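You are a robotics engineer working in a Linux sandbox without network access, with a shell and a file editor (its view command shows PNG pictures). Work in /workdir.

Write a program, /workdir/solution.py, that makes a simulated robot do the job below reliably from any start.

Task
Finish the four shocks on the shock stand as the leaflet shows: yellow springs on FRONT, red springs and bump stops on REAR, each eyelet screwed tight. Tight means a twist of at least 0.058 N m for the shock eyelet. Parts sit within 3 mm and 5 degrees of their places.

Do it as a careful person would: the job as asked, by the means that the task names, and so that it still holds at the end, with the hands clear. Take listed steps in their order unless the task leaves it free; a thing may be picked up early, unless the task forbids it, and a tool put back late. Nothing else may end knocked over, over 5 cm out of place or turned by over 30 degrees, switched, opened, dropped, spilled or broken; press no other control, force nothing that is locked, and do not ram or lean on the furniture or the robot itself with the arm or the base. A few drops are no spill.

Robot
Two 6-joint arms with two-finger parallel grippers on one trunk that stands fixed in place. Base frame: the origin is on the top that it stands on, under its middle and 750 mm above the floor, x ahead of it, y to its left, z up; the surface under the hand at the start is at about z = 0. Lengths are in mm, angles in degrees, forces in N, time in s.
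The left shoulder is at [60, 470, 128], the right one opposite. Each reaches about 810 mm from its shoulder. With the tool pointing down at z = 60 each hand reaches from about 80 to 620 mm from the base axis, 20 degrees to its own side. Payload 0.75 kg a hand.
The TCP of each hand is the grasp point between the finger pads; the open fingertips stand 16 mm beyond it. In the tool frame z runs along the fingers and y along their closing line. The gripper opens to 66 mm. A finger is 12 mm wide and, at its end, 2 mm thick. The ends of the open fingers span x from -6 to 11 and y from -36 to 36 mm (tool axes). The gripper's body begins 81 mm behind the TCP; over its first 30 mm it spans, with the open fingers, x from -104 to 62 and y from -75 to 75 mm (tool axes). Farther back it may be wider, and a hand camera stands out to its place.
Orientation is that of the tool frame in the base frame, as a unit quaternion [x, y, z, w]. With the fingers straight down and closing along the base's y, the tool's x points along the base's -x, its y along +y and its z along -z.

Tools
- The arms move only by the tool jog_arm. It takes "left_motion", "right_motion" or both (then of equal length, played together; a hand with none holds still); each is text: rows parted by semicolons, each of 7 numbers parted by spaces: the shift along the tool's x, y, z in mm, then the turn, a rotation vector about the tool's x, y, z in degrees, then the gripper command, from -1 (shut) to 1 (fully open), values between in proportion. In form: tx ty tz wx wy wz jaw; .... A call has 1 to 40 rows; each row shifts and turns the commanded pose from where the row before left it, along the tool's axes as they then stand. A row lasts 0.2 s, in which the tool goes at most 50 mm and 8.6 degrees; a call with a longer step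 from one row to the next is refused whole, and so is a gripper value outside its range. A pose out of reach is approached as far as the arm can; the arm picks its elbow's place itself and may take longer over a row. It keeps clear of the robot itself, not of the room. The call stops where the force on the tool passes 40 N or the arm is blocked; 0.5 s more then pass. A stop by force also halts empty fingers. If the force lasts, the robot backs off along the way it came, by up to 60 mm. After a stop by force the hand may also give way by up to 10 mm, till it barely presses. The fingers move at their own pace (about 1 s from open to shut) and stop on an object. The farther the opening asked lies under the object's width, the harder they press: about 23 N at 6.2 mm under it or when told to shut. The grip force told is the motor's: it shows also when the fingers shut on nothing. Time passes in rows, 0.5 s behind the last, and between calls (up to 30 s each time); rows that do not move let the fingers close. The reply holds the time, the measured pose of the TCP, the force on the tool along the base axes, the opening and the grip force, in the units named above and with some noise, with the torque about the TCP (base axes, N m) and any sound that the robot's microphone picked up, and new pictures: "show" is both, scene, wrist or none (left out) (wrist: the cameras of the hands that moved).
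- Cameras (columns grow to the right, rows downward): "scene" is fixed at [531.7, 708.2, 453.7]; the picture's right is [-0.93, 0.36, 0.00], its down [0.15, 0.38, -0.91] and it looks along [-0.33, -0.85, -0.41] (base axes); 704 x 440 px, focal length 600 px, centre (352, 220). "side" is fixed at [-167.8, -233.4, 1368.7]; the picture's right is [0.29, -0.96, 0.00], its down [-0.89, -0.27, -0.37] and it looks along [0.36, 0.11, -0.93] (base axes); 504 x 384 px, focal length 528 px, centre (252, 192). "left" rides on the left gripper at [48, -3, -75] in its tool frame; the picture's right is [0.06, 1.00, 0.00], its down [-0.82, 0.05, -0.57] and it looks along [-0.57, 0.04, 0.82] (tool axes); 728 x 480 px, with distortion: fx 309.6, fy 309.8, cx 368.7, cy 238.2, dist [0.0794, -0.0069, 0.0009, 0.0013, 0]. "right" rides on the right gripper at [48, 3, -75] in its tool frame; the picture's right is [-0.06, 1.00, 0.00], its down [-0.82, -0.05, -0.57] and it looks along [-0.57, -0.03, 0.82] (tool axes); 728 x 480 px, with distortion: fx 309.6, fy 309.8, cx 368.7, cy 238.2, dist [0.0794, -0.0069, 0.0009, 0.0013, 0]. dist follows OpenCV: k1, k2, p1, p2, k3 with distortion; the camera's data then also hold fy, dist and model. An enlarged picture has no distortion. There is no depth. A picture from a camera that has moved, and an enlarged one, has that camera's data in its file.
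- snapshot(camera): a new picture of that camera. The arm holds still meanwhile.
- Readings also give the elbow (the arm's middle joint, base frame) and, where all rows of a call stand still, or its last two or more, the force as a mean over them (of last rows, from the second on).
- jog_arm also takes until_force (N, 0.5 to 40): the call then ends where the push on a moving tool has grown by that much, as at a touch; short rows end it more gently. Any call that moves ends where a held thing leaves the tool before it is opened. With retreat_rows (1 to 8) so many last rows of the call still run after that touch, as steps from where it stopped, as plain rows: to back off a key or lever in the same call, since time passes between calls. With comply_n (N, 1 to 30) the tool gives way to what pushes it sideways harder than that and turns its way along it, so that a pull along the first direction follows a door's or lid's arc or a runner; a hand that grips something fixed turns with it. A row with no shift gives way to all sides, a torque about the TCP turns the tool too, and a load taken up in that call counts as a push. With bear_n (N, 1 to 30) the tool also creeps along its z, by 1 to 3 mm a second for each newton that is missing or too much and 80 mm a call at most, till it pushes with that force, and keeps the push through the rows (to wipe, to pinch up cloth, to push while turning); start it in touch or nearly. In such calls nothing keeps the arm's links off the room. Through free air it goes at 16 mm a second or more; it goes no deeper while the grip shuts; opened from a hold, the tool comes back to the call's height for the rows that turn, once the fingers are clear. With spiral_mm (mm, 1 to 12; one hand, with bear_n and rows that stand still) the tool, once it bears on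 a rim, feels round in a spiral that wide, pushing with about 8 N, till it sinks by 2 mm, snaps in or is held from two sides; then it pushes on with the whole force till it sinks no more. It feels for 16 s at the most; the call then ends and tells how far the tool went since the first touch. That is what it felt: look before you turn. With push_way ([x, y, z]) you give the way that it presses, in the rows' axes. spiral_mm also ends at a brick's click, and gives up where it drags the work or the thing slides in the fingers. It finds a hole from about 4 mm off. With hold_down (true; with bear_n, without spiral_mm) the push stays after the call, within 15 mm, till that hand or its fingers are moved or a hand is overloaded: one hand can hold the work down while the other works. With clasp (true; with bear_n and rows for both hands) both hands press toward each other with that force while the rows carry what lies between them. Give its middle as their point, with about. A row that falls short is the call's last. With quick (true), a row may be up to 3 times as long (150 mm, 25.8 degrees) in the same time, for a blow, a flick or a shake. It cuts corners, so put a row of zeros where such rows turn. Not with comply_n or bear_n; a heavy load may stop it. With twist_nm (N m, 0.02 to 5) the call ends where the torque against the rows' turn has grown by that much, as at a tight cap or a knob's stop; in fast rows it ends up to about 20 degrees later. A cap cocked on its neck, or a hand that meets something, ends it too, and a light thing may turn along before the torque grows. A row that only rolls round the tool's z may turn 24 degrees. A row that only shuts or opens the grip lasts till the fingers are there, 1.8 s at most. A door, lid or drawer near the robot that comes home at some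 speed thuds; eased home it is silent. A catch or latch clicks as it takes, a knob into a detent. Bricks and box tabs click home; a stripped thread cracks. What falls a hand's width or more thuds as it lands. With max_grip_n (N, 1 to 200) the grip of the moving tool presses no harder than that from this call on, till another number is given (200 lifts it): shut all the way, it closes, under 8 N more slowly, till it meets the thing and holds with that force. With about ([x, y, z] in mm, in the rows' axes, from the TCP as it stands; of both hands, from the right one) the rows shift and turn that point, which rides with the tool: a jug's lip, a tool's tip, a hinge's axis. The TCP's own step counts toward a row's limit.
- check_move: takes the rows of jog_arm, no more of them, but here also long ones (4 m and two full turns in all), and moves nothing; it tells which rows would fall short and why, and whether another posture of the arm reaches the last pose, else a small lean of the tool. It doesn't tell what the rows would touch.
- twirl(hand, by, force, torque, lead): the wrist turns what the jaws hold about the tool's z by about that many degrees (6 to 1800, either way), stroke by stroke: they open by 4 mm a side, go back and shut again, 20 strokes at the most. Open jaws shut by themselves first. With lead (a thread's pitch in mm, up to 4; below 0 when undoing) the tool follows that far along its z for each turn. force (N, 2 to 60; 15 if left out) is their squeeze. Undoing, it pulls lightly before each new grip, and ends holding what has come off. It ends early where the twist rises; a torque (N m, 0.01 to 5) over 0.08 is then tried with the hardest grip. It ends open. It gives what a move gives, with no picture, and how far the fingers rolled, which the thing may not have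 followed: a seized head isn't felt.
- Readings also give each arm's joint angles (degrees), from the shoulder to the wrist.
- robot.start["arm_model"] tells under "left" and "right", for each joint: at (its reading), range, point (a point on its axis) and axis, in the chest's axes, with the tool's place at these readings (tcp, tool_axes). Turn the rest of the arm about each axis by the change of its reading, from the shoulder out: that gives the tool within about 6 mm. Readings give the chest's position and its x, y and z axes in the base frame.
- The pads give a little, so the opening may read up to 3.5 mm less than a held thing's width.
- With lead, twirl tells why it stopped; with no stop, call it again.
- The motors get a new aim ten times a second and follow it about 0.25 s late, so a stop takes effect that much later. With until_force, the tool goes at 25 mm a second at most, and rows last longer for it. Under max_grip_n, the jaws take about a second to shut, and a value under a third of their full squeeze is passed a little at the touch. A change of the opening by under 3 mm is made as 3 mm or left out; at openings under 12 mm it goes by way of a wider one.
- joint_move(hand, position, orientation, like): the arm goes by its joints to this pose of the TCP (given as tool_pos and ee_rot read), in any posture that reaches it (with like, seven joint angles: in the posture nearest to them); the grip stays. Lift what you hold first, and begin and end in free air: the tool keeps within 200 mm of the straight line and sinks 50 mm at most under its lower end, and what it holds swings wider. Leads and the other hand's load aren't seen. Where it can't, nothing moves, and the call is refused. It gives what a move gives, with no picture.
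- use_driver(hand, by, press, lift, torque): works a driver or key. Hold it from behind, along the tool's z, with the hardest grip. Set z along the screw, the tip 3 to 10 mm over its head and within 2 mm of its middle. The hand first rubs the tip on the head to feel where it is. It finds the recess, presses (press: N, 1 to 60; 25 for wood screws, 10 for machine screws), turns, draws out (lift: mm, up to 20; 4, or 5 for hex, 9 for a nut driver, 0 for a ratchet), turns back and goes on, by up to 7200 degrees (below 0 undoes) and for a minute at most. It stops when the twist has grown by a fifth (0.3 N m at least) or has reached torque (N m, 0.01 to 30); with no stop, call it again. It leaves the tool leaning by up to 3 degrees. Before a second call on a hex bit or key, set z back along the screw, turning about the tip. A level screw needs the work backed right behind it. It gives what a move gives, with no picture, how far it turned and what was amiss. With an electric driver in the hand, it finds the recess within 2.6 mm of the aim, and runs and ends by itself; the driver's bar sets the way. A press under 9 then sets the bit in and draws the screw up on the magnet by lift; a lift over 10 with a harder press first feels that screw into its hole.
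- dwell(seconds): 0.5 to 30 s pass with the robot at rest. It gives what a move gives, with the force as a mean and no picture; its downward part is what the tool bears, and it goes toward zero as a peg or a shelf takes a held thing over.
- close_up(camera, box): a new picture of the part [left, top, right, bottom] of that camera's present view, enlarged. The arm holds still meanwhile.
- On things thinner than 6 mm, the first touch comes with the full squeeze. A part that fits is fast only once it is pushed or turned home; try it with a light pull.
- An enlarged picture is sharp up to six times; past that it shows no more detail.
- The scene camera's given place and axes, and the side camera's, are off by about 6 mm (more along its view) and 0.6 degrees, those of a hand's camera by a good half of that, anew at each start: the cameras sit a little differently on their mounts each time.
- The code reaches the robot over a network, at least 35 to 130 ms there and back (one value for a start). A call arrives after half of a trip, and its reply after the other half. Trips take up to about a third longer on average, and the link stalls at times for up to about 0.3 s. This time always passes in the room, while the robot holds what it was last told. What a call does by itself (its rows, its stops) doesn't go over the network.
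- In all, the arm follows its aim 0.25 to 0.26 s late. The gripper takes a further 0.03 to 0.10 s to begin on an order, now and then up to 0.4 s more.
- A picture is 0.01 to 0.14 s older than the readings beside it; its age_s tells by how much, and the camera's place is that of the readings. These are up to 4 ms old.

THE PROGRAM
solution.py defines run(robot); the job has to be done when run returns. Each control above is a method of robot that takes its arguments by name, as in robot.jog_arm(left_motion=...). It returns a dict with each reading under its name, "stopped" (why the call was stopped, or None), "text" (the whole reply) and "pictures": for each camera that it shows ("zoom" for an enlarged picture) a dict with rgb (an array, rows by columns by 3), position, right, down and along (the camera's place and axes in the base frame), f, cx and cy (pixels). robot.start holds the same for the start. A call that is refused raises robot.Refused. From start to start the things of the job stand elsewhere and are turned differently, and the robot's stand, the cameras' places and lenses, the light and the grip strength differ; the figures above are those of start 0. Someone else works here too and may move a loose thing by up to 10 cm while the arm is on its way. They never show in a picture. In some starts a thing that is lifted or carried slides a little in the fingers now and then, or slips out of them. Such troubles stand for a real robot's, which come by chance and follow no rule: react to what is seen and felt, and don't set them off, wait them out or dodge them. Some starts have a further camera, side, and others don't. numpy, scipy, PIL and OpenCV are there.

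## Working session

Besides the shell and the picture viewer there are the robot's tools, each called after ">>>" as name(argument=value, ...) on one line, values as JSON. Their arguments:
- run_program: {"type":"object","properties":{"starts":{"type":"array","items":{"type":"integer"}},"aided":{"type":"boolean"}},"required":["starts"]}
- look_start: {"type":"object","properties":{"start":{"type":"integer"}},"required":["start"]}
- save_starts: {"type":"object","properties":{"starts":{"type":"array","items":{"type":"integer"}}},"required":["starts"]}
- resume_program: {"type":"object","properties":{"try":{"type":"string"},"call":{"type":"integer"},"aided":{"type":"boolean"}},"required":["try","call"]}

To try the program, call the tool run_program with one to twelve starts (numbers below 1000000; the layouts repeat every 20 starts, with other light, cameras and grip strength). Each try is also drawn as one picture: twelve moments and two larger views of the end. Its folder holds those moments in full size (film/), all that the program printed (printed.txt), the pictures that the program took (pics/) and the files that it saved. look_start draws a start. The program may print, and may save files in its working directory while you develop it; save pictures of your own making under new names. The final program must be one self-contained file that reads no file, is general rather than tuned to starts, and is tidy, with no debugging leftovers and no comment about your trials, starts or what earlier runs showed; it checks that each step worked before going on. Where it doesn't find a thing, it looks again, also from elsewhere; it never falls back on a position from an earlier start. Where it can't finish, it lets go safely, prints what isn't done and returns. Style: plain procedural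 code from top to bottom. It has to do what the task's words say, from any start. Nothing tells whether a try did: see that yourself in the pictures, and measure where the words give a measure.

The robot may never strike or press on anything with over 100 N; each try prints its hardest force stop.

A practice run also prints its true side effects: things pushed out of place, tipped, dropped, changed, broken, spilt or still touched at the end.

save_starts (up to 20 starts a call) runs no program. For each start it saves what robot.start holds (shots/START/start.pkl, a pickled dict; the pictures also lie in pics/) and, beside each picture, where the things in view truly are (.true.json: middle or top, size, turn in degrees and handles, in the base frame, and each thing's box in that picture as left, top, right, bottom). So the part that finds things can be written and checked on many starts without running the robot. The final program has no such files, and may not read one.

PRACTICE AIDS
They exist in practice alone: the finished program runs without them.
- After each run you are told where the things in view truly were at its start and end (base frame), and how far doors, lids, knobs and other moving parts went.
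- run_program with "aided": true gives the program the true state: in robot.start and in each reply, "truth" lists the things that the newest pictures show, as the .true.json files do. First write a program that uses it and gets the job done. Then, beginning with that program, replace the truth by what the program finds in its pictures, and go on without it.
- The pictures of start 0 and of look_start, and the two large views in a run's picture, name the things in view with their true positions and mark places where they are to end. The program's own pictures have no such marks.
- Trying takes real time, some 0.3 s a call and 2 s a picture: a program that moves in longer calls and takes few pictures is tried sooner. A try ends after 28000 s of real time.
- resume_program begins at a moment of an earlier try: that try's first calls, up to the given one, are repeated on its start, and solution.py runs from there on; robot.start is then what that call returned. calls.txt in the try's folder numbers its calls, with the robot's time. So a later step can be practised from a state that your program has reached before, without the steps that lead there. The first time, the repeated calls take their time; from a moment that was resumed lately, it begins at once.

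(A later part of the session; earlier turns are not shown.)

```bash
cd /workdir && cat src/p7_work.py src/p8_screw.py src/p9_run.py
```

```text
# ---------------------------------------------------------------- handling the parts

SWINGS = np.outer([8, 16, 8, 0, -8, -16, -8, 0], SPIN) * DEG
RUBBER_GRIP = 8


def holds_something(hand):
    return ARM[hand]["opening"] == 0 and ARM[hand]["gap"] > 2.5


def let_go(hand):
    """Opens the fingers a little and draws them straight up off the part."""
    arm = ARM[hand]
    set_opening(hand, min(arm["held"]["width"] + PLAY, FULL_GAP))
    arm["held"] = None
    slide(hand, lifted(true_tool(hand), 15), PAD, False)


def add_loose_part(kind, frame):
    WORLD["parts"].append({"kind": kind, "pose": frame, "strength": np.inf, "seen": True, "failed grips": []})
    return WORLD["parts"][-1]


def pick(hand, part, grip):
    """Takes a last look at a part, grips it, and lifts it off its peg or whatever it rests on."""
    arm, shape, centre = ARM[hand], SHAPES[part["kind"]], part["pose"][:3, 3]
    width = hold_on(part)[0]
    rise = part_points(part)[:, 2].max() + 4 - apply(grip, hand_points(width))[:, 2].min()
    arm["opening"] = width + PLAY
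    travel(hand, lifted(grip, rise + 12), rest=3)
    view = enlarge(look(hand), centre, 45 + 0.7 * shape["height"])
    frame, score, share = fit_shape(shape, part["pose"], [view], [0.7, 0.7, 0.3, 1, 1, 2],
                                    screens=[(stand_shape(), WORLD["stand frame"])])
    note("last look", frame[:3, 3] - centre, score, share)  #D
    keep("last", dict(part), [view], frame)  #D
    part["failed grips"].append(grip)
    if share < 0.15:
        raise Trouble("the %s is no longer where it was" % part["kind"])
    grip = shift((frame[:3, 3] - centre) * [1, 1, 0]) @ grip
    part["pose"] = shift((frame[:3, 3] - centre) * [1, 1, 0]) @ part["pose"]
    hover(hand, lifted(grip, rise), PAD, 1.2, 3)
    free = arm["force"][2]
    offset = slide(hand, grip, PAD, False)
    for _ in range(2):
        if abs(offset[2]) > 1.3 and arm["force"][2] < free + 10:
            offset = nudge(hand, grip, PAD, False)
    if offset[2] > (7 if "spring" in part["kind"] else 3):
        raise Trouble("the fingers did not get down round the %s" % part["kind"])
    set_opening(hand, 0.0, max_grip_n=RUBBER_GRIP if part["kind"] == "bump stop" else 200)
    note("shut", offset_from(hand, grip, PAD), arm["gap"])  #D
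    if not holds_something(hand):
        raise Trouble("the fingers closed without the %s" % part["kind"])
    arm["held"] = as_held(part, true_tool(hand))
    forget(part)
    if tilt_of(part["pose"]) < 45 * DEG and part["kind"] not in ("collar", "cup") and part["strength"] < np.inf:
        peg = [*underside(part)[:2], 0.85 * shape["radius"], min(PEG_TOP, MAT_Z + 0.8 * shape["height"])]
        WORLD["lumps"].append(peg)
    tops = [tip_level(shock) for shock in WORLD["shocks"] if np.linalg.norm(shock["foot"][:2] - centre[:2]) < 10]
    height = max([30 if "spring" in part["kind"] else 14] + [top + 8 + shape["height"] / 2 - centre[2] for top in tops])
    slide(hand, lifted(grip, height), PAD, False)


def check_held(hand, views):
    """Measures how the part really sits between the fingers. Returns by how much it had turned, or None if unseen."""
    if not holds_something(hand):
        raise Trouble("the %s has slipped out of the fingers" % ARM[hand]["held"]["kind"])
    held, tool = ARM[hand]["held"], tool_in(views[0])
    shape, expected, axes = SHAPES[held["kind"]], tool @ held["pose"], tool[:3, :3]
    screens = [(stand_shape(), WORLD["stand frame"])]
    near = fit_shape(shape, expected, views, [0.8, 0.8, 0.5, 1, 2.5, 3], axes, screens)
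    frames = [tool @ turn_about(PAD - 5 * Z, Y * turn * DEG) @ held["pose"] for turn in range(-48, 49, 6)]
    far = search(shape, frames, views, [axes[:, 0] * 8, axes[:, 2] * 12], [3, 0.8, 3, 1.5, 10, 10], axes, screens)
    frame, score, share = far if far[1] > near[1] + 0.15 * abs(near[1]) + 3 else near
    note("held", (inverse(tool) @ frame)[:3, 3] - held["pose"][:3, 3], rotvec(axes.T @ frame[:3, :3] @ expected[:3, :3].T @ axes) / DEG, near[1:], far[1:])  #D
    keep("held", dict(held), views, frame)  #D
    if share < 0.13:
        return None
    held["pose"] = inverse(tool) @ frame
    return np.arccos(min(frame[:3, 2] @ expected[:3, 2], 1))


def set_down(hand, taker):
    """Puts the held part on the mat, to be taken anew by the same hand or another."""
    held = ARM[hand]["held"]
    for _ in range(3):
        cost, spot, yaw, tilt = plan_setting_down(hand, held, free_spots((hand, taker)))
        if spot is None:
            raise Trouble("there is no place to put the %s down" % held["kind"])
        note("set down", spot, yaw / DEG, tilt / DEG, pitch_of(placing(held, yaw, tilt, spot)) / DEG, cost)  #D
        travel(hand, placing(held, yaw, tilt, spot + Z * 25), rest=3)
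        views = look_twice(hand, apply(true_tool(hand), held["pose"][:3, 3]), 45 + SHAPES[held["kind"]]["height"])
        if (check_held(hand, views) or 0) < 3 * DEG:
            break
    goal, tip = resting(held, yaw, tilt, spot)[0], underside(held)
    hover(hand, lifted(goal, 9), tip, 3.0, 2)
    height = sink(hand, goal, tip)[2]
    for _ in range(3):
        if height > 0.7:
            height = sink(hand, lifted(goal, -1), tip)[2] - 1
    add_loose_part(held["kind"], true_tool(hand) @ held["pose"])
    let_go(hand)


def thread(hand, shock, yaw, release):
    """Takes the held part down a shock to a level. Returns False, with the part lifted off again, if it jams."""
    def at(level):
        return on_shock(hand, held, shock, yaw, level)

    held = ARM[hand]["held"]
    kind, tip, entry, above = held["kind"], underside(held), entry_level(held["kind"], shock), tip_level(shock) + 4
    on_body = entry < tip_level(shock)
    if not hover(hand, at(above), tip, 1.5 if on_body else 0.8):
        return False
    for attempt in range(4 * on_body):
        if attempt:
            slide(hand, at(entry + 18), tip, False)
        if np.hypot(*slide(hand, at(entry + 4), tip)[:2]) < 1.2:
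            break
    depth, wanted = 0.0, min(entry - release, 9)
    for attempt in range(5):
        aim = min(max(depth, 0) + 8, wanted + 4)
        if kind == "collar" or on_body and attempt > 1:
            offset = sink(hand, at(entry - aim), tip, SWINGS)
        elif attempt and not on_body:
            offset = sink(hand, at(entry - aim), tip, stirring(hand, at(entry), tip))
        else:
            offset = sink(hand, at(entry - aim), tip)
        depth = aim - offset[2]
        if depth < 1.5 and np.hypot(*offset[:2]) > 3:
            break
        if kind == "eyelet" and depth > 1.5:
            check_held(hand, look_twice(hand, np.r_[shock["foot"][:2], entry], 90))
            depth = entry - apply(true_tool(hand), underside(held))[2]
            note("depth", depth)  #D
        if depth > wanted - 1.8:
            if release < entry - depth - 2:
                slide(hand, at(release), tip, False)
            return True
    note("blocked")  #D
    slide(hand, at(above + 6), tip, False)
    return False


def mount(hand, shock):
    """Puts the held part on a shock. Returns False, still holding it, if that cannot be done with this grip."""
    held = ARM[hand]["held"]
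    kind, above = held["kind"], tip_level(shock) + 4
    for _ in range(5):
        cost, yaw, release = plan_mounting(hand, held, shock)
        if yaw is None:
            return False
        note("mount", kind, shock["along"], yaw / DEG, release - seat_level(kind, shock), cost, angles_for(hand, on_shock(hand, held, shock, yaw, above))[2] / DEG)  #D
        travel(hand, on_shock(hand, held, shock, yaw, above + 12), rest=3)
        views = look_twice(hand, np.r_[shock["foot"][:2], above + SHAPES[kind]["height"] / 2 - 12], 110)
        turned_by = check_held(hand, views)
        if turned_by is None:
            return False
        if not fit_stand(views, 5, [(SHAPES[kind], true_tool(hand) @ held["pose"])]):
            find_stand(take_overview())
        elif turned_by < 4 * DEG and thread(hand, shock, yaw, release):
            let_go(hand)
            return True
    return False


def pose_on_shock(kind, shock, views, levels, tilts):
    """The best fit of a part that is on a shock with its underside near one of some levels."""
    shape = SHAPES[kind]
    spins = range(0, 180, 15) if kind == "eyelet" else range(0, 360, 45) if "spring" in kind else [0]
    frames = [pose(rot(tilt) @ rot(Z * spin * DEG), [*shock["foot"][:2], level + shape["height"] / 2])
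              for level in levels for tilt in tilts for spin in spins]
    spread = [0.4, 0.4, 3, 2, 2, 20] if len(tilts) == 1 else [1.5, 1.5, 3, 8, 8, 20]
    frame, score, share = search(shape, frames, views, [Z * 6], spread, screens=[(stand_shape(), WORLD["stand frame"])])
    note("on shock", kind, frame[:3, 3] - [*shock["foot"][:2], seat_level(kind, shock) + shape["height"] / 2], rotvec(frame[:3, :3]) / DEG, score, share)  #D
    keep("seat", {"kind": kind}, views, frame)  #D
    return frame, score, share


def is_seated(kind, shock, frame):
    height = frame[2, 3] - SHAPES[kind]["height"] / 2 - seat_level(kind, shock)
    return tilt_of(frame) < 6 * DEG and height < (5.5 if kind == "eyelet" or "spring" in kind else 1.8)


def inspect(hand, kind, shock):
    """The pose of the part just put on a shock, or None. Looks from more sides unless it is plainly in its place."""
    views, seat, entry = [], seat_level(kind, shock), entry_level(kind, shock)
    middle = np.r_[shock["foot"][:2], (seat + entry + SHAPES[kind]["height"]) / 2]
    for _ in range(3):
        views.append(look_at(hand, middle, 120, 42 * DEG, views, [shock]))
        frame, score, share = pose_on_shock(kind, shock, views, [seat + 2], [np.zeros(3)])
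        if share > 0.9 * LEAST_SHARE[kind] and is_seated(kind, shock, frame):
            return frame
    tilts = [np.zeros(3)] + [rot(Z * turn * DEG)[0] * 13 * DEG for turn in range(0, 360, 60) if "spring" not in kind]
    cocked = pose_on_shock(kind, shock, views, np.arange(entry - 3, seat - 3, -11), tilts)
    frame, score, share = max((frame, score, share), cocked, key=lambda fit: fit[1])
    return frame if share > 0.65 * LEAST_SHARE[kind] else None


def bring_part(kind, shock):
    """One round of taking a part and bringing it onto a shock, or onto the mat on its way there."""
    part = find_part(kind)
    hand, grip = choose_grip(part, shock)
    pick(hand, part, grip)
    if not mount(hand, shock):
        set_down(hand, hand_beside(shock))
        return
    frame = inspect(hand, kind, shock)
    if frame is None:
        WORLD["lost"].append((kind, shock["foot"]))
        raise Trouble("the %s has not stayed on the shock" % kind)
    if not is_seated(kind, shock, frame):
        add_loose_part(kind, frame)["stuck on"] = shock
        raise Trouble("the %s has got stuck on its way down" % kind)
    shock["parts"][kind] = seat_level(kind, shock) + ENGAGED * (kind == "eyelet")
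    shock.update(ring=heading(frame), turned=0.0)


def recover():
    """After a mishap, puts down what is still held, and opens fingers that have lost their part."""
    for hand in HANDS:
        arm = ARM[hand]
        if arm["held"] is not None and holds_something(hand):
            set_down(hand, hand)
        elif arm["opening"] == 0:
            if arm["held"] is not None:
                WORLD["lost"].append((arm["held"]["kind"], true_tool(hand)[:3, 3]))
            arm["held"] = None
            set_opening(hand, 30.0)
# ---------------------------------------------------------------- screwing the eyelets on

THREAD_LENGTH = 4 * 360 * DEG
TIGHT = 0.10
TWIST_PER_ANGLE = 0.0035 / DEG
PAD_WINDUP = 3.5 * DEG
SCREW_GRIP = 18
SCREW_OPENING = 26.0
ON_AXIS = np.array([0.0, 0.0, 14.5])


def roll(hand, opening, turn):
    """Opens or shuts the fingers, and then turns the tool about its own axis."""
    arm, count = ARM[hand], int(abs(turn) / (23.5 * DEG)) + 1
    arm.update(opening=opening, aim=arm["aim"] @ pose(rot(Z * turn), [0, 0, 0]))
    jog(hand, [np.zeros(6)] + [np.r_[np.zeros(5), turn / DEG / count]] * count, max_grip_n=SCREW_GRIP)


def ring_grip(hand, shock):
    """The pose of the tool that has its axis on the shaft and its pads on the flats of the eyelet's ring."""
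    still_up = ENGAGED * max(1 - shock["turned"] / THREAD_LENGTH, 0)
    ring = np.r_[shock["foot"][:2], seat_level("eyelet", shock) + still_up + 22]
    tools = [leaned(hand, pose(downward(shock["ring"] + half), ring + ON_AXIS), ring, 35 * DEG, 1.0) for half in (0, np.pi)]
    return min(tools, key=lambda tool: abs(angles_for(hand, tool)[5]))


def settle(hand, grip, way):
    """Lowers (way 1) or lifts (way -1) the open fingers to the height of a grip, and leaves the shoulder unstrained."""
    arm = ARM[hand]
    for _ in range(5):
        if way * offset_from(hand, grip, ON_AXIS)[2] > 1.2:
            turn = way * max(abs(shoulder_turn(hand, grip, ON_AXIS)), 0.2 * DEG)
            play(hand, [joints(hand, arm["aim"]) + LIFT * turn * share for share in (0.5, 1)])
    play(hand, [joints(hand, arm["aim"]) - LIFT * FRICTION * way])
    note("settle", way, offset_from(hand, grip, ON_AXIS))  #D
    return offset_from(hand, grip, ON_AXIS)


def reach_ring(hand, shock):
    """Looks how the eyelet stands, and puts the open fingers round its ring."""
    seat = seat_level("eyelet", shock)
    ARM[hand]["opening"] = SCREW_OPENING
    travel(hand, raised(hand, ring_grip(hand, shock), ON_AXIS, 26), rest=3)
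    views = look_twice(hand, np.r_[shock["foot"][:2], seat], 110)
    if not fit_stand(views, 5):
        find_stand(take_overview())
        raise Trouble("the stand was not where it had been")
    frame, _, share = pose_on_shock("eyelet", shock, views, [seat + 2], [np.zeros(3)])
    if share > 0.65 * LEAST_SHARE["eyelet"]:
        shock["ring"] = heading(frame)
    grip = ring_grip(hand, shock)
    note("ring", hand, shock["ring"] / DEG, 180 - tilt_of(grip) / DEG, angles_for(hand, grip) / DEG)  #D
    for _ in range(4):
        hover(hand, raised(hand, grip, ON_AXIS, 10), ON_AXIS, 1.0)
        sink(hand, grip, ON_AXIS)
        if np.abs(settle(hand, grip, 1) * [1, 1, 0.7]).max() < 2:
            return
    raise Trouble("the fingers do not come to rest round the eyelet")


def mean_twist(hand):
    """The wrist's twist against a forward turn, friction included, as the mean of several readings."""
    readings = [ARM[hand]["twist"]]
    for _ in range(3):
        jog(hand, [])
        readings.append(ARM[hand]["twist"])
    note("twists", np.array(readings))  #D
    return np.mean(readings)


def turn_until_tight(hand, shock):
    """Turns the ring by half turns, and from the thread's end on by small steps, until it is tight.

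    It goes on until the ring is in line with the stand, if that takes little more. Returns the twist reached.
    """
    arm = ARM[hand]
    roll(hand, SCREW_OPENING, -15 * DEG)
    roll(hand, SCREW_OPENING, 15 * DEG)
    frictions, twist = [mean_twist(hand)] * 2, 0.0
    roll(hand, 0.0, 0.0)
    flats = arm["gap"]
    while shock["turned"] < 2.5 * THREAD_LENGTH:
        grip = ring_grip(hand, shock)
        offset = offset_from(hand, grip, ON_AXIS)
        askew = wrap(heading(true_tool(hand)) + PAD_WINDUP - heading(WORLD["stand frame"]) - np.pi / 2, np.pi)
        nearly_in_line, pried = 2 * DEG < askew < 30 * DEG, arm["gap"] > flats + 1.0
        note("screw", shock["turned"] / DEG, joints(hand, arm["read"])[5] / DEG, arm["gap"], arm["twist"], twist, offset, askew / DEG)  #D
        if twist > (0.8 if pried else 2 if nearly_in_line else 1) * TIGHT:
            note("tight", shock["turned"] / DEG, arm["gap"], np.array(frictions), twist, askew / DEG)  #D
            return twist
        if not 4.5 < arm["gap"] < 8.5 or np.hypot(*offset[:2]) > 4.5:
            raise Trouble("the fingers are not on the flats of the eyelet")
        back = np.pi * (joints(hand, arm["aim"])[5] > (60 if twist < 0.04 else 135) * DEG)
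        if back or abs(offset[2]) > 3.5:
            roll(hand, SCREW_OPENING, -back)
            height = offset_from(hand, grip, ON_AXIS)[2]
            if abs(height) > 2.5:
                settle(hand, grip, np.sign(height))
        step = min(askew if nearly_in_line else max((1.3 * TIGHT - twist) / TWIST_PER_ANGLE, 4 * DEG), 18 * DEG)
        if twist < 0.7 * TIGHT:
            step = max(step, min(THREAD_LENGTH - shock["turned"], 95 * DEG - joints(hand, arm["aim"])[5]))
        shock["turned"] += step
        roll(hand, 0.0, step)
        if shock["turned"] < THREAD_LENGTH + DEG and arm["twist"] < np.median(frictions) + 0.06:
            frictions.append(arm["twist"])
            twist = 0.0
        else:
            twist = mean_twist(hand) - np.median(frictions)
    raise Trouble("the eyelet turns without getting tight")


def screw_on(shock):
    """Screws a shock's eyelet tight, and looks whether it has come all the way down."""
    hand = max(HANDS, key=lambda hand: tilt_of(ring_grip(hand, shock)))
    reach_ring(hand, shock)
    twist = turn_until_tight(hand, shock)
    shock["ring"] = heading(true_tool(hand))
    set_opening(hand, SCREW_OPENING)
    slide(hand, lifted(true_tool(hand), 15), ON_AXIS, False)
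    frame = inspect(hand, "eyelet", shock)
    if frame is None or frame[2, 3] - SHAPES["eyelet"]["height"] / 2 > seat_level("eyelet", shock) + 1.6:
        raise Trouble("the eyelet is not down on its cup")
    shock["tight"] = True
    print("The eyelet of %s is tight at %.2f N m." % (name_of(shock), twist))
# ---------------------------------------------------------------- the job

def set_up(robot):
    set_up_arms(robot)
    unknown = (np.array([200.0, -400.0]), np.array([500.0, 400.0]))
    WORLD.update({"robot": robot, "board": unknown, "stand": unknown, "stand found": False, "shocks": [], "parts": [],
                  "lumps": [[350.0, 0.0, 250.0, 150.0]], "leaflet": (515.0, -400.0, 400.0), "pegs": None,
                  "searched": [], "lost": [], "surveys": 0, "working": None})


def name_of(shock):
    return "the %s %s shock" % ("outer" if abs(shock["along"]) > 50 else "inner", shock["kind"])


def persist(action, is_done, rounds, *arguments):
    """Repeats an action until it has had its effect, and clears up after each mishap. Returns whether it has."""
    for _ in range(rounds):
        try:
            recover()
            if is_done():
                return True
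            action(*arguments)
        except (Trouble, ValueError, WORLD["robot"].Refused) as trouble:
            print("Mishap: %s." % trouble)
            note("TROUBLE", traceback.format_exc(-2) if not isinstance(trouble, Trouble) else trouble)  #D
    return is_done()


def begin():
    for hand in HANDS:
        park(hand)
    survey()


def assemble():
    """Takes the leaflet's steps in their order, and stops at one that cannot be finished."""
    if not persist(begin, lambda: WORLD["pegs"] is not None, 3):
        return
    for kind in STEPS:
        for shock in sorted(missing(kind), key=lambda shock: shock["foot"][1]):
            checkpoint("%s%d" % (kind.replace(" ", ""), shock["along"]))  #D
            if not persist(bring_part, lambda: kind in shock["parts"], 12, kind, shock):
                return
            checkpoint("screw%d" % shock["along"]) if kind == "eyelet" else None  #D
            if kind == "eyelet" and not persist(screw_on, lambda: shock["tight"], 8, shock):
                return


def report():
    undone = ["%s on %s" % (kind, name_of(shock)) for kind in STEPS for shock in missing(kind)]
    undone += ["tightening the eyelet of " + name_of(shock) for shock in WORLD["shocks"] if not shock["tight"]]
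    if not WORLD["shocks"]:
        print("Not done: anything, since the shock stand was not found.")
    else:
        print("Not done: %s." % "; ".join(undone) if undone else "All four shocks are finished.")


def run(robot):
    set_up(robot)
    assemble()
    persist(lambda: park(WORLD["working"]), lambda: WORLD["working"] is None, 3)
    report()
```

```bash
cd /workdir && cat src/p5_survey.py && cat dev/hooks.py dev/r3.py dev/r4.py dev/r5.py
```

```text
# ---------------------------------------------------------------- finding things

# Where each camera looks to get an overview: x, y to the hand's own side, yaw and pitch in degrees, distance.
OVERVIEW = ((280, 40, 0, 15, 290), (400, 40, -180, 30, 290), (400, 160, -180, 30, 290), (280, 280, -90, 0, 340),
            (440, 280, -90, 30, 290), (480, 280, 60, 30, 340), (360, 280, 120, 30, 290), (320, 320, 30, 30, 290),
            (280, 240, 0, 0, 340))
SHOCK_PLACES = (-84.0, -28.0, 28.0, 84.0)
LABEL_POINTS = np.array([[-24.0, along, 0.0] for along in (-102, -88, -26, -12, 12, 26, 88, 102)])
LEAST_SHARE = {"collar": 0.33, "bump stop": 0.26, "short spring": 0.2, "long spring": 0.19, "cup": 0.31, "eyelet": 0.26}
PEG_TOP = MAT_Z + 28
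MOST_SURVEYS = 24
CELL = 1.5
CELLS = np.stack(np.meshgrid(np.arange(90, 660, CELL), np.arange(-570, 570, CELL), indexing="ij"), -1)


def mosaic(views, heights):
    """The table from above at the given heights, as the logarithm of its colour over that of the mat."""
    points = np.dstack([CELLS, np.broadcast_to(heights, CELLS.shape[:2])]).astype(np.float32)
    mat, layers = np.vstack([view["mat"][::5] for view in views]), []
    for view in views:
        image = np.log(view["rgb"].astype(np.float32) + 12)
        pixels, way = project(view, points), view["camera"][:3, 3] - points
        seen = in_picture(view, pixels) & (unit(way)[..., 2] > 0.55)
        seen[seen] = ~behind_fingers(view, points[seen])
        reference = project(view, mat)[in_picture(view, project(view, mat)) & ~behind_fingers(view, mat)]
        if len(reference):
            layers.append(np.where(seen[..., None], sample(image - np.median(sample(image, reference), 0), pixels), np.nan))
    layers = np.sort(layers, 0)
    count = np.isfinite(layers[..., :1]).sum(0, keepdims=True)
    middle = np.take_along_axis(layers, (count - 1) // 2, 0) + np.take_along_axis(layers, count // 2, 0)
    return np.nan_to_num(middle[0] / 2, nan=-1.0).astype(np.float32)


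def smooth(image, width):
    return cv2.GaussianBlur(image.astype(np.float32), (0, 0), width / CELL)


def largest_blob(mask, least_size):
    labels = cv2.connectedComponents(cv2.morphologyEx(np.uint8(mask), cv2.MORPH_OPEN, np.ones(least_size)))[1]
    return labels == 1 + np.bincount(labels.ravel(), minlength=2)[1:].argmax()


def find_board(views):
    """The corners of the board, a little outside its light blue mat."""
    image = mosaic(views, MAT_Z)
    blue = (np.abs(image[..., 0] - image[..., 2]) < 0.14) & (image.mean(2) > -0.5)
    mat = largest_blob(blue, (5, 5))
    if mat.sum() * CELL ** 2 < 5e4:
        raise Trouble("the board is not to be seen")
    rows, columns = (np.nonzero(counts > 0.4 * counts.max())[0] for counts in (mat.sum(1), mat.sum(0)))
    return CELLS[rows[0], columns[0]] - 2.2, CELLS[rows[-1], columns[-1]] + 2.2


def oddity(image):
    """How a mosaic differs from its surroundings, taken along the nearest edge of the board."""
    usual = [np.median([np.roll(image, cells, axis) for cells in range(-32, 33, 4)], 0) for axis in (0, 1)]
    outside = np.maximum(WORLD["board"][0] - CELLS, CELLS - WORLD["board"][1])
    return image - np.where(outside[..., :1] < outside[..., 1:], *usual)


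def likeness(low, high):
    """For each kind of part, a map of how much the mosaics at two heights look like it."""
    def near(values, middle, width):
        return np.exp(-0.5 * ((values - middle) / width) ** 2)

    def tint(image):
        return image[..., 0] - image[..., 1], image[..., 1] - image[..., 2]

    def warm(image, odd, hue, width, floor):
        red, yellow = tint(smooth(image, 1.5))
        strength = np.clip(np.minimum(red + yellow - floor, 2 * sum(tint(odd))), 0, 0.6)
        return strength * near(np.arctan2(yellow, red), hue * DEG, width * DEG)

    def white(image, odd):
        red, yellow = tint(smooth(image, 1.5))
        colour = near(red, 0.11, 0.06) * near(yellow, 0.05, 0.06) * (image.mean(2) > -0.1)
        return np.clip(odd.mean(2), 0, 0.3) * colour * np.where(off_board < 20, 1, 0.3)

    def without_lines(values):
        steps = [np.round(20 * np.array([np.cos(turn), np.sin(turn)])).astype(int) for turn in np.arange(24) * np.pi / 24]
        lines = [np.minimum(np.roll(values, step, (0, 1)), np.roll(values, -step, (0, 1))) for step in steps]
        return np.maximum(values - 1.3 * np.max(lines, 0), 0)

    odd_low, odd_high, off_board = oddity(low), oddity(high), beyond_box(CELLS, WORLD["board"])
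    red, yellow = tint(smooth(low, 1.5))
    dark = np.clip(np.abs(odd_low).max(2) * 1.5, 0, 0.5) * near(red, 0.08, 0.06) * near(yellow, 0.02, 0.08)
    return {"bump stop": smooth(np.clip(-red, 0, 0.4), 4) * 3,
            "long spring": smooth(warm(low, odd_low, 10, 14, 0.3) + warm(high, odd_high, 10, 14, 0.2), 6) * 2,
            "short spring": smooth(warm(low, odd_low, 70, 6, 0.3) + warm(high, odd_high, 70, 6, 0.2), 6) * 2,
            "collar": without_lines(smooth(warm(low, odd_low, 52, 12, np.where(off_board < -5, 0.1, 0.45)), 9) * 5),
            "eyelet": without_lines(smooth(np.maximum(white(low, odd_low), white(high, odd_high)), 4) * 6),
            "cup": without_lines(smooth(dark * np.clip(-4 * low.mean(2) - 0.8, 0, 1), 7) * 3)}


def distance_map(place):
    return np.linalg.norm(CELLS - place[:2], axis=2)


def strongest_spot(values, size):
    """The height and the middle of the strongest spot of a map, which is then wiped off it."""
    top = np.unravel_index(values.argmax(), values.shape)
    strength, distance = values[top], distance_map(CELLS[top])
    weight = np.maximum(values - 0.6 * strength, 0) * (distance < size) + 1e-12
    values[distance < size + 4] = 0
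    return strength, np.tensordot(weight, CELLS) / weight.sum()


def place_stand(frame):
    corners = apply(frame, [[x, y, 0] for x in (-36, 36) for y in (-120, 120)])[:, :2]
    WORLD.update({"stand frame": frame, "stand": (corners.min(0), corners.max(0))})
    for shock in WORLD["shocks"]:
        shock["foot"] = apply(frame, Y * shock["along"])


def fit_stand(views, reach, screens=()):
    """Corrects the stand's pose by the edges of its shocks. Returns whether they were there."""
    frames = [WORLD["stand frame"] @ pose(rot(Z * turn), [0, 0, 0])
              for turn in np.linspace(-1, 1, 2 * int(reach / 6) + 3)[1:-1] * reach / 3 * DEG]
    frame, score, share = search(stand_shape(), frames, views, [X * reach, Y * reach], [3, 3, 0.1, 0.1, 0.1, 0.7],
                                 screens=screens)
    note("stand", frame[:3, 3] - WORLD["stand frame"][:3, 3], rotvec(frame[:3, :3]) / DEG, score, share)  #D
    if share > 0.13:
        place_stand(pose(rot(Z * heading(frame)), [*frame[:2, 3], STAND_Z]))
    return share > 0.13


def labels_pose(views):
    """The stand's rough pose, from the strips of its red REAR label and its yellow FRONT label."""
    image = mosaic(views, STAND_Z)
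    red, yellow = image[..., 0] - image[..., 1], image[..., 1] - image[..., 2]
    on_board = beyond_box(CELLS, WORLD["board"]) < 0
    maps = [np.sqrt(np.abs(smooth(np.clip(values, 0, 0.5) * on_board, 3))) for values in (red - yellow, yellow - red / 2)]
    best = (-1.0, None)
    for turn in np.arange(0, 360, 2) * DEG:
        steps = np.round(LABEL_POINTS @ rot(Z * turn)[:2].T / CELL).astype(int)
        score = sum(np.roll(maps[int(point[1] > 0)], -step, (0, 1)) for point, step in zip(LABEL_POINTS, steps))
        if score.max() > best[0]:
            best = (score.max(), pose(rot(Z * turn), [*CELLS.reshape(-1, 2)[score.argmax()], STAND_Z]))
    return best[1]


def find_stand(views):
    """Finds the stand by its labels and looks closely at both of its ends."""
    WORLD["shocks"] = WORLD["shocks"] or [{"kind": "REAR" if along < 0 else "FRONT", "along": along, "parts": {},
                                           "tight": False} for along in SHOCK_PLACES]
    WORLD["stand found"], close = False, []
    place_stand(labels_pose(views))
    hand = min(HANDS, key=lambda hand: (ARM[hand]["held"] is not None, hand != WORLD["working"]))
    for shock in WORLD["shocks"][1:3]:
        close.append(look_at(hand, shock["foot"] + Z * 50, 190, 35 * DEG, close, WORLD["shocks"]))
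    if not fit_stand(close, 15):
        raise Trouble("the shock stand is not to be seen")
    WORLD["stand found"] = True


def find_leaflet(image):
    """Where the white foot of the leaflet begins behind the board, and its right and left ends."""
    white = (image[..., 0] - image[..., 2] < 0.3) & (image.mean(2) > -0.2) & (CELLS[..., 0] > WORLD["board"][1][0] + 8)
    places = CELLS[largest_blob(white, (3, 30))]
    if len(places) > 300:
        foot = np.percentile(places[:, 0], 1)
        WORLD["leaflet"] = (foot, *np.percentile(places[places[:, 0] < foot + 60, 1], [0.5, 99.5]))


def ground_level(places):
    return np.where(beyond_box(places, WORLD["stand"]) < -6, STAND_Z,
                    np.where(beyond_box(places, WORLD["board"]) < 0, MAT_Z, 0))


def guess_part(kind):
    """Adds the likeliest place left on the maps to the list of loose parts."""
    shape = SHAPES[kind]
    strength, place = strongest_spot(WORLD["maps"][kind], shape["radius"] + shape["height"] / 4 + 7)
    for values in WORLD["maps"].values():
        values[distance_map(place) < shape["radius"] + 14] *= 0.3
    WORLD["parts"].append({"kind": kind, "pose": shift([*place, ground_level(place) + shape["height"] / 2]),
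                           "strength": strength, "seen": False, "failed grips": []})


def missing(kind):
    return [shock for shock in WORLD["shocks"] if kind in PARTS_OF[shock["kind"]] and kind not in shock["parts"]]


def take_overview():
    """Pictures of the whole board from both hands, from somewhat other places each time."""
    if WORLD["surveys"] >= MOST_SURVEYS:
        raise Trouble("further looking round is of no use")
    views, turn = [], (0, 18, -18)[WORLD["surveys"] % 3]
    WORLD["surveys"] += 1
    for hand in HANDS[::-1] if WORLD["working"] == "right" else HANDS:
        for x, y, yaw, pitch, distance in OVERVIEW:
            tool = leaned(hand, sight_pose(hand, np.array([x + turn, y * SIDE[hand], MAT_Z]),
                                           (yaw + turn) * SIDE[hand] * DEG, pitch * DEG, distance))
            if turn == 0 or reach_margin(hand, tool) > 0:
                travel(hand, tool, rest=3)
                views.append(look(hand))
    return [view if len(view["mat"]) else locate(view) for view in views]


def survey():
    """Finds the board and the stand, the likely places of the loose parts, and what else stands on the mat."""
    views = take_overview()
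    dump("views%d.pkl" % WORLD["surveys"], (state(), views))  #D
    if not WORLD["stand found"]:
        WORLD["board"] = find_board(views)
        find_stand(views)
    low, high = (mosaic(views, ground_level(CELLS) + height) for height in (6, 24))
    find_leaflet(low)
    off_board, off_stand = beyond_box(CELLS, WORLD["board"]), beyond_box(CELLS, WORLD["stand"])
    WORLD.update(parts=[], lumps=[], maps=likeness(low, high))
    for kind, values in WORLD["maps"].items():
        astray = np.min([off_board - 45] + [distance_map(place) - 120 for lost, place in WORLD["lost"] if lost == kind], 0)
        values *= (1 + (np.maximum(astray, 0) / 25) ** 2) ** -0.7 * np.where(off_stand > 6, 1, 0.15)
        for place in [shock["foot"] for shock in WORLD["shocks"]] + [at for sought, at in WORLD["searched"] if sought == kind]:
            values[distance_map(place) < 18] *= 0.3
    for kind in WORLD["maps"]:
        for _ in missing(kind):
            guess_part(kind)
    if WORLD["pegs"] is None:
        WORLD["pegs"] = [part["pose"][:2, 3] for part in WORLD["parts"] if part["kind"] not in ("collar", "cup")]
    beige = np.clip(low[..., 0] - low[..., 2], 0, 0.2) * (low.mean(2) > -0.25)
    beige = smooth(cv2.erode(beige, np.ones((5, 5))), 3) * (off_board < -12) * (off_stand > 15)
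    for part in WORLD["parts"]:
        beige[distance_map(part["pose"][:3, 3]) < SHAPES[part["kind"]]["radius"] + 4] = 0
    while beige.max() > 0.085:
        WORLD["lumps"].append([*strongest_spot(beige, 12)[1], 10.0, PEG_TOP])


def sureness(kind, frame, views, share):
    """Above one if a fit is surely a part. A spring's thin wire has weak edges, so its colour counts the most."""
    points = apply(frame, SHAPES[kind]["curves"][:, :3] * (1 if "spring" in kind else 0.92))
    coloured = np.mean([has_colour(kind, sample(view["rgb"], project(view, points))) for view in views])
    if "spring" in kind:
        return coloured / 0.72 * (share > 0.6 * LEAST_SHARE[kind])
    return share / LEAST_SHARE[kind] * (coloured > 0.5)


def examine(part):
    """Looks closely at a part from two sides and fits its pose. Returns whether it is there."""
    kind, place, views = part["kind"], part["pose"][:3, 3], []
    hand = WORLD["working"] if WORLD["working"] and abs(place[1]) < 60 else "left" if place[1] > 0 else "right"
    for slant in (12 * DEG, 35 * DEG):
        views.append(look_at(hand, place, 70 + 0.7 * SHAPES[kind]["height"], slant, views, [part]))
    levels = np.unique(ground_level(place[:2] + [[0, 0], [20, 0], [-20, 0], [0, 20], [0, -20]]))
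    for reach in (8, 20):
        frame, score, share = find_pose(kind, views, place, levels, reach)
        sure = sureness(kind, frame, views, share)
        if sure > 1.3:
            break
    note("examine", kind, place, frame[:3, 3], tilt_of(frame) / DEG, sure, share)  #D
    keep("examine", dict(part), views, frame)  #D
    mounted = [shock["foot"] for shock in WORLD["shocks"] if kind in shock["parts"]]
    if sure < 1 or any(np.linalg.norm(foot[:2] - frame[:2, 3]) < 12 for foot in mounted):
        return False
    if kind not in ("cup", "eyelet") and frame[2, 2] < 0:
        frame = frame @ HALF_TURN
    if abs(frame[2, 2]) > np.cos(4 * DEG):
        frame[:3, :3] = align(frame[:3, 2], Z * np.sign(frame[2, 2])) @ frame[:3, :3]
    part.update(pose=frame, seen=True)
    room = SHAPES[kind]["radius"] + 5
    WORLD["lumps"] = [lump for lump in WORLD["lumps"] if np.linalg.norm(lump[:2] - frame[:2, 3]) > room]
    return True


def forget(part):
    WORLD["parts"] = [other for other in WORLD["parts"] if other is not part]


def find_part(kind):
    """The next loose part of a kind, freshly examined. Where it is not there, looks elsewhere and again."""
    guesses_left = 0
    for misses in range(24):
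        parts = [part for part in WORLD["parts"] if part["kind"] == kind]
        if parts:
            part = min(parts, key=lambda part: part["pose"][1, 3] - 1000 * (part["strength"] == np.inf))
            if part.pop("stuck on", None) or examine(part):
                return part
            forget(part)
            WORLD["lost" if part["seen"] else "searched"].append((kind, part["pose"][:3, 3]))
            guesses_left += misses < 3 and part["strength"] < 0.6 and not part["seen"]
        if guesses_left:
            guesses_left -= 1
            guess_part(kind)
        else:
            survey()
            guesses_left = 5
    raise Trouble("a %s is not to be found" % kind)
import pickle as _pk, time as _tm, os, traceback
np.set_printoptions(precision=2, suppress=True, linewidth=200, sign=' ', floatmode='fixed')
def dump(name,obj): _pk.dump(obj,open(name,'wb'))
def state(): return {'ARM':ARM,'WORLD':{k:v for k,v in WORLD.items() if k!='robot'}}
def start_no(): return int(os.getcwd().split('start')[-1].split('_')[0])
def restore(robot,path):
    x=_pk.load(open('/workdir/runs/'+path,'rb')); ARM.update(x[0]['ARM']); WORLD.update(x[0]['WORLD']); WORLD['robot']=robot; return x[1:]
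def brief(r): return ' | '.join(l for l in r['text'].split('\n') if not l.startswith(('left','chest','right','clock')))
_T0=_tm.time(); CALLS=[0,0.0]; KEPT=[0]
def _f(x): return '%.2f'%x if isinstance(x,(float,np.floating)) else '('+' '.join(map(_f,x))+')' if isinstance(x,tuple) else str(x)
def note(*a):
    with open('log.txt','a') as f: f.write('%4d %4.0f %s\n'%(CALLS[0],_tm.time()-_T0,' '.join(map(_f,a))))
def keep(tag,part,views,frame):
    KEPT[0]+=1; os.makedirs('kept',exist_ok=True)
    vs=[{k:(cv2.imencode('.jpg',v[k],[1,96])[1] if k=='rgb' else v[k]) for k in v if k not in('edges','mat')} for v in views]
    dump('kept/%04d_%s.pkl'%(CALLS[0],tag),(part,vs,frame,{h:{k:ARM[h][k] for k in('mount','errors')} for h in HANDS},{k:WORLD.get(k) for k in('shocks','stand frame','board')}))
class Spy:
    def __init__(s,r,n=0): s.r=r; s.Refused=r.Refused; s.start=r.start; s.last=None; CALLS[0]=n
    def __getattr__(s,n):
        def f(**k):
            CALLS[0]+=1; r=getattr(s.r,n)(**k); s.last=r
            if r.get('stopped') or r.get('sound'): note('!!',n,brief(r)[:300])
            return r
        return f
def checkpoint(name): note('== checkpoint',name); dump('%s.pkl'%name,(state(),CALLS[0]))
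def resume(robot,path):
    n,=restore(robot,path); WORLD['robot']=Spy(robot,n)
_survey=survey
def survey():
    if WORLD['surveys']>=7: raise RuntimeError('too many surveys')
    note('SURVEY'); _survey()
_run=run
def run(robot):
    try: _run(Spy(robot))
    except Exception: note(traceback.format_exc()); print(traceback.format_exc(-3))
    note('END')
_rng=np.random.default_rng(start_no())
DROPS={k:int(_rng.integers(1,3)) for k in STEPS if start_no()<100 and _rng.random()<(0.9 if 'spring' in k or k=='eyelet' else 0.6)}
ARMED=[None]; IDLE=[0]
_pick=pick
def pick(hand,part,grip):
    _pick(hand,part,grip); k=part['kind']; IDLE[0]=0
    if k in DROPS:
        DROPS[k]-=1
        if DROPS[k]==0: ARMED[0]=hand
class Dropper(Spy):
    def jog_arm(s,**k):
        h=ARMED[0]
        if h and h+'_motion' in k and k[h+'_motion'].count(';')>5:
            ARMED[0]=None; rows=[r.split() for r in k[h+'_motion'].split(';')]
            n=int(_rng.integers(1,min(len(rows)-3,33) if _rng.random()<0.65 else min(len(rows)-3,7))); jaw='%.3f'%(2*(ARM[h]['gap']+8)/66-1)
            rows=rows[:n]+[r[:6]+[jaw] for r in rows[n:n+3]]+[['0']*6+[jaw]]*3+[['0']*6+['-1']]
            CALLS[0]+=1; r=dict(s.r.jog_arm(**{h+'_motion':';'.join(' '.join(r) for r in rows)}))
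            note('!! DROP',ARM[h]['held']['kind'],n,np.array(r[h+'_tool_pos']),brief(r)[:200])
            r['stopped']='practice drop'; return r
        return Spy.__getattr__(s,'jog_arm')(**k)
def survey():
    IDLE[0]+=1
    if IDLE[0]>3: raise RuntimeError('too many surveys')
    note('SURVEY'); _survey()
_run=run
def run(robot):
    note('drops',DROPS)
    try: _run(Dropper(robot))
    except Exception: note(traceback.format_exc()); print(traceback.format_exc(-3))
    note('END')
_run5=run
def plant(kind,spot):
    part=find_part(kind); hand,grip=choose_grip(part,missing(kind)[0]); pick(hand,part,grip); held=ARM[hand]['held']
    pts,cyl=hand_points(held['width']+PLAY),obstacles()
    yaw=min(YAWS,key=lambda y:effort(hand,placing(held,y,0.0,np.array(spot,float)),35,pts,cyl))
    goal=placing(held,yaw,0.0,np.array(spot,float)+Z*2); travel(hand,lifted(goal,15),rest=3); slide(hand,goal,PAD); let_go(hand)
    WORLD['lost'].append((kind,np.array(spot,float)+[60,0,0])); note('PLANTED',kind,spot)
def run(robot):
    if start_no()<100: return _run5(robot)
    try:
        set_up(Spy(robot)); begin()
        plant('cup',[140,-110,0]); plant('collar',[150,-230,0]); 
        WORLD['parts'].sort(key=lambda p:-p['pose'][1,3])
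        for p in WORLD['parts']: p['pose'][1,3]*=1
        cups=[p for p in WORLD['parts'] if p['kind']=='cup']
        for p in cups[1:]: forget(p)
        plant('cup',[130,60,0])
        for i in range(3):
            IDLE[0]=0; survey()
            for p in WORLD['parts']:
                if p['kind'] in('cup','collar'): note('guess',p['kind'],p['pose'][:2,3],p['strength'])
        for spot in ([140,-110,6],[130,60,6]):
            examine({'kind':'cup','pose':shift(spot),'strength':1,'seen':False,'failed grips':[]})
    except Exception: note(traceback.format_exc())
    note('END')
```

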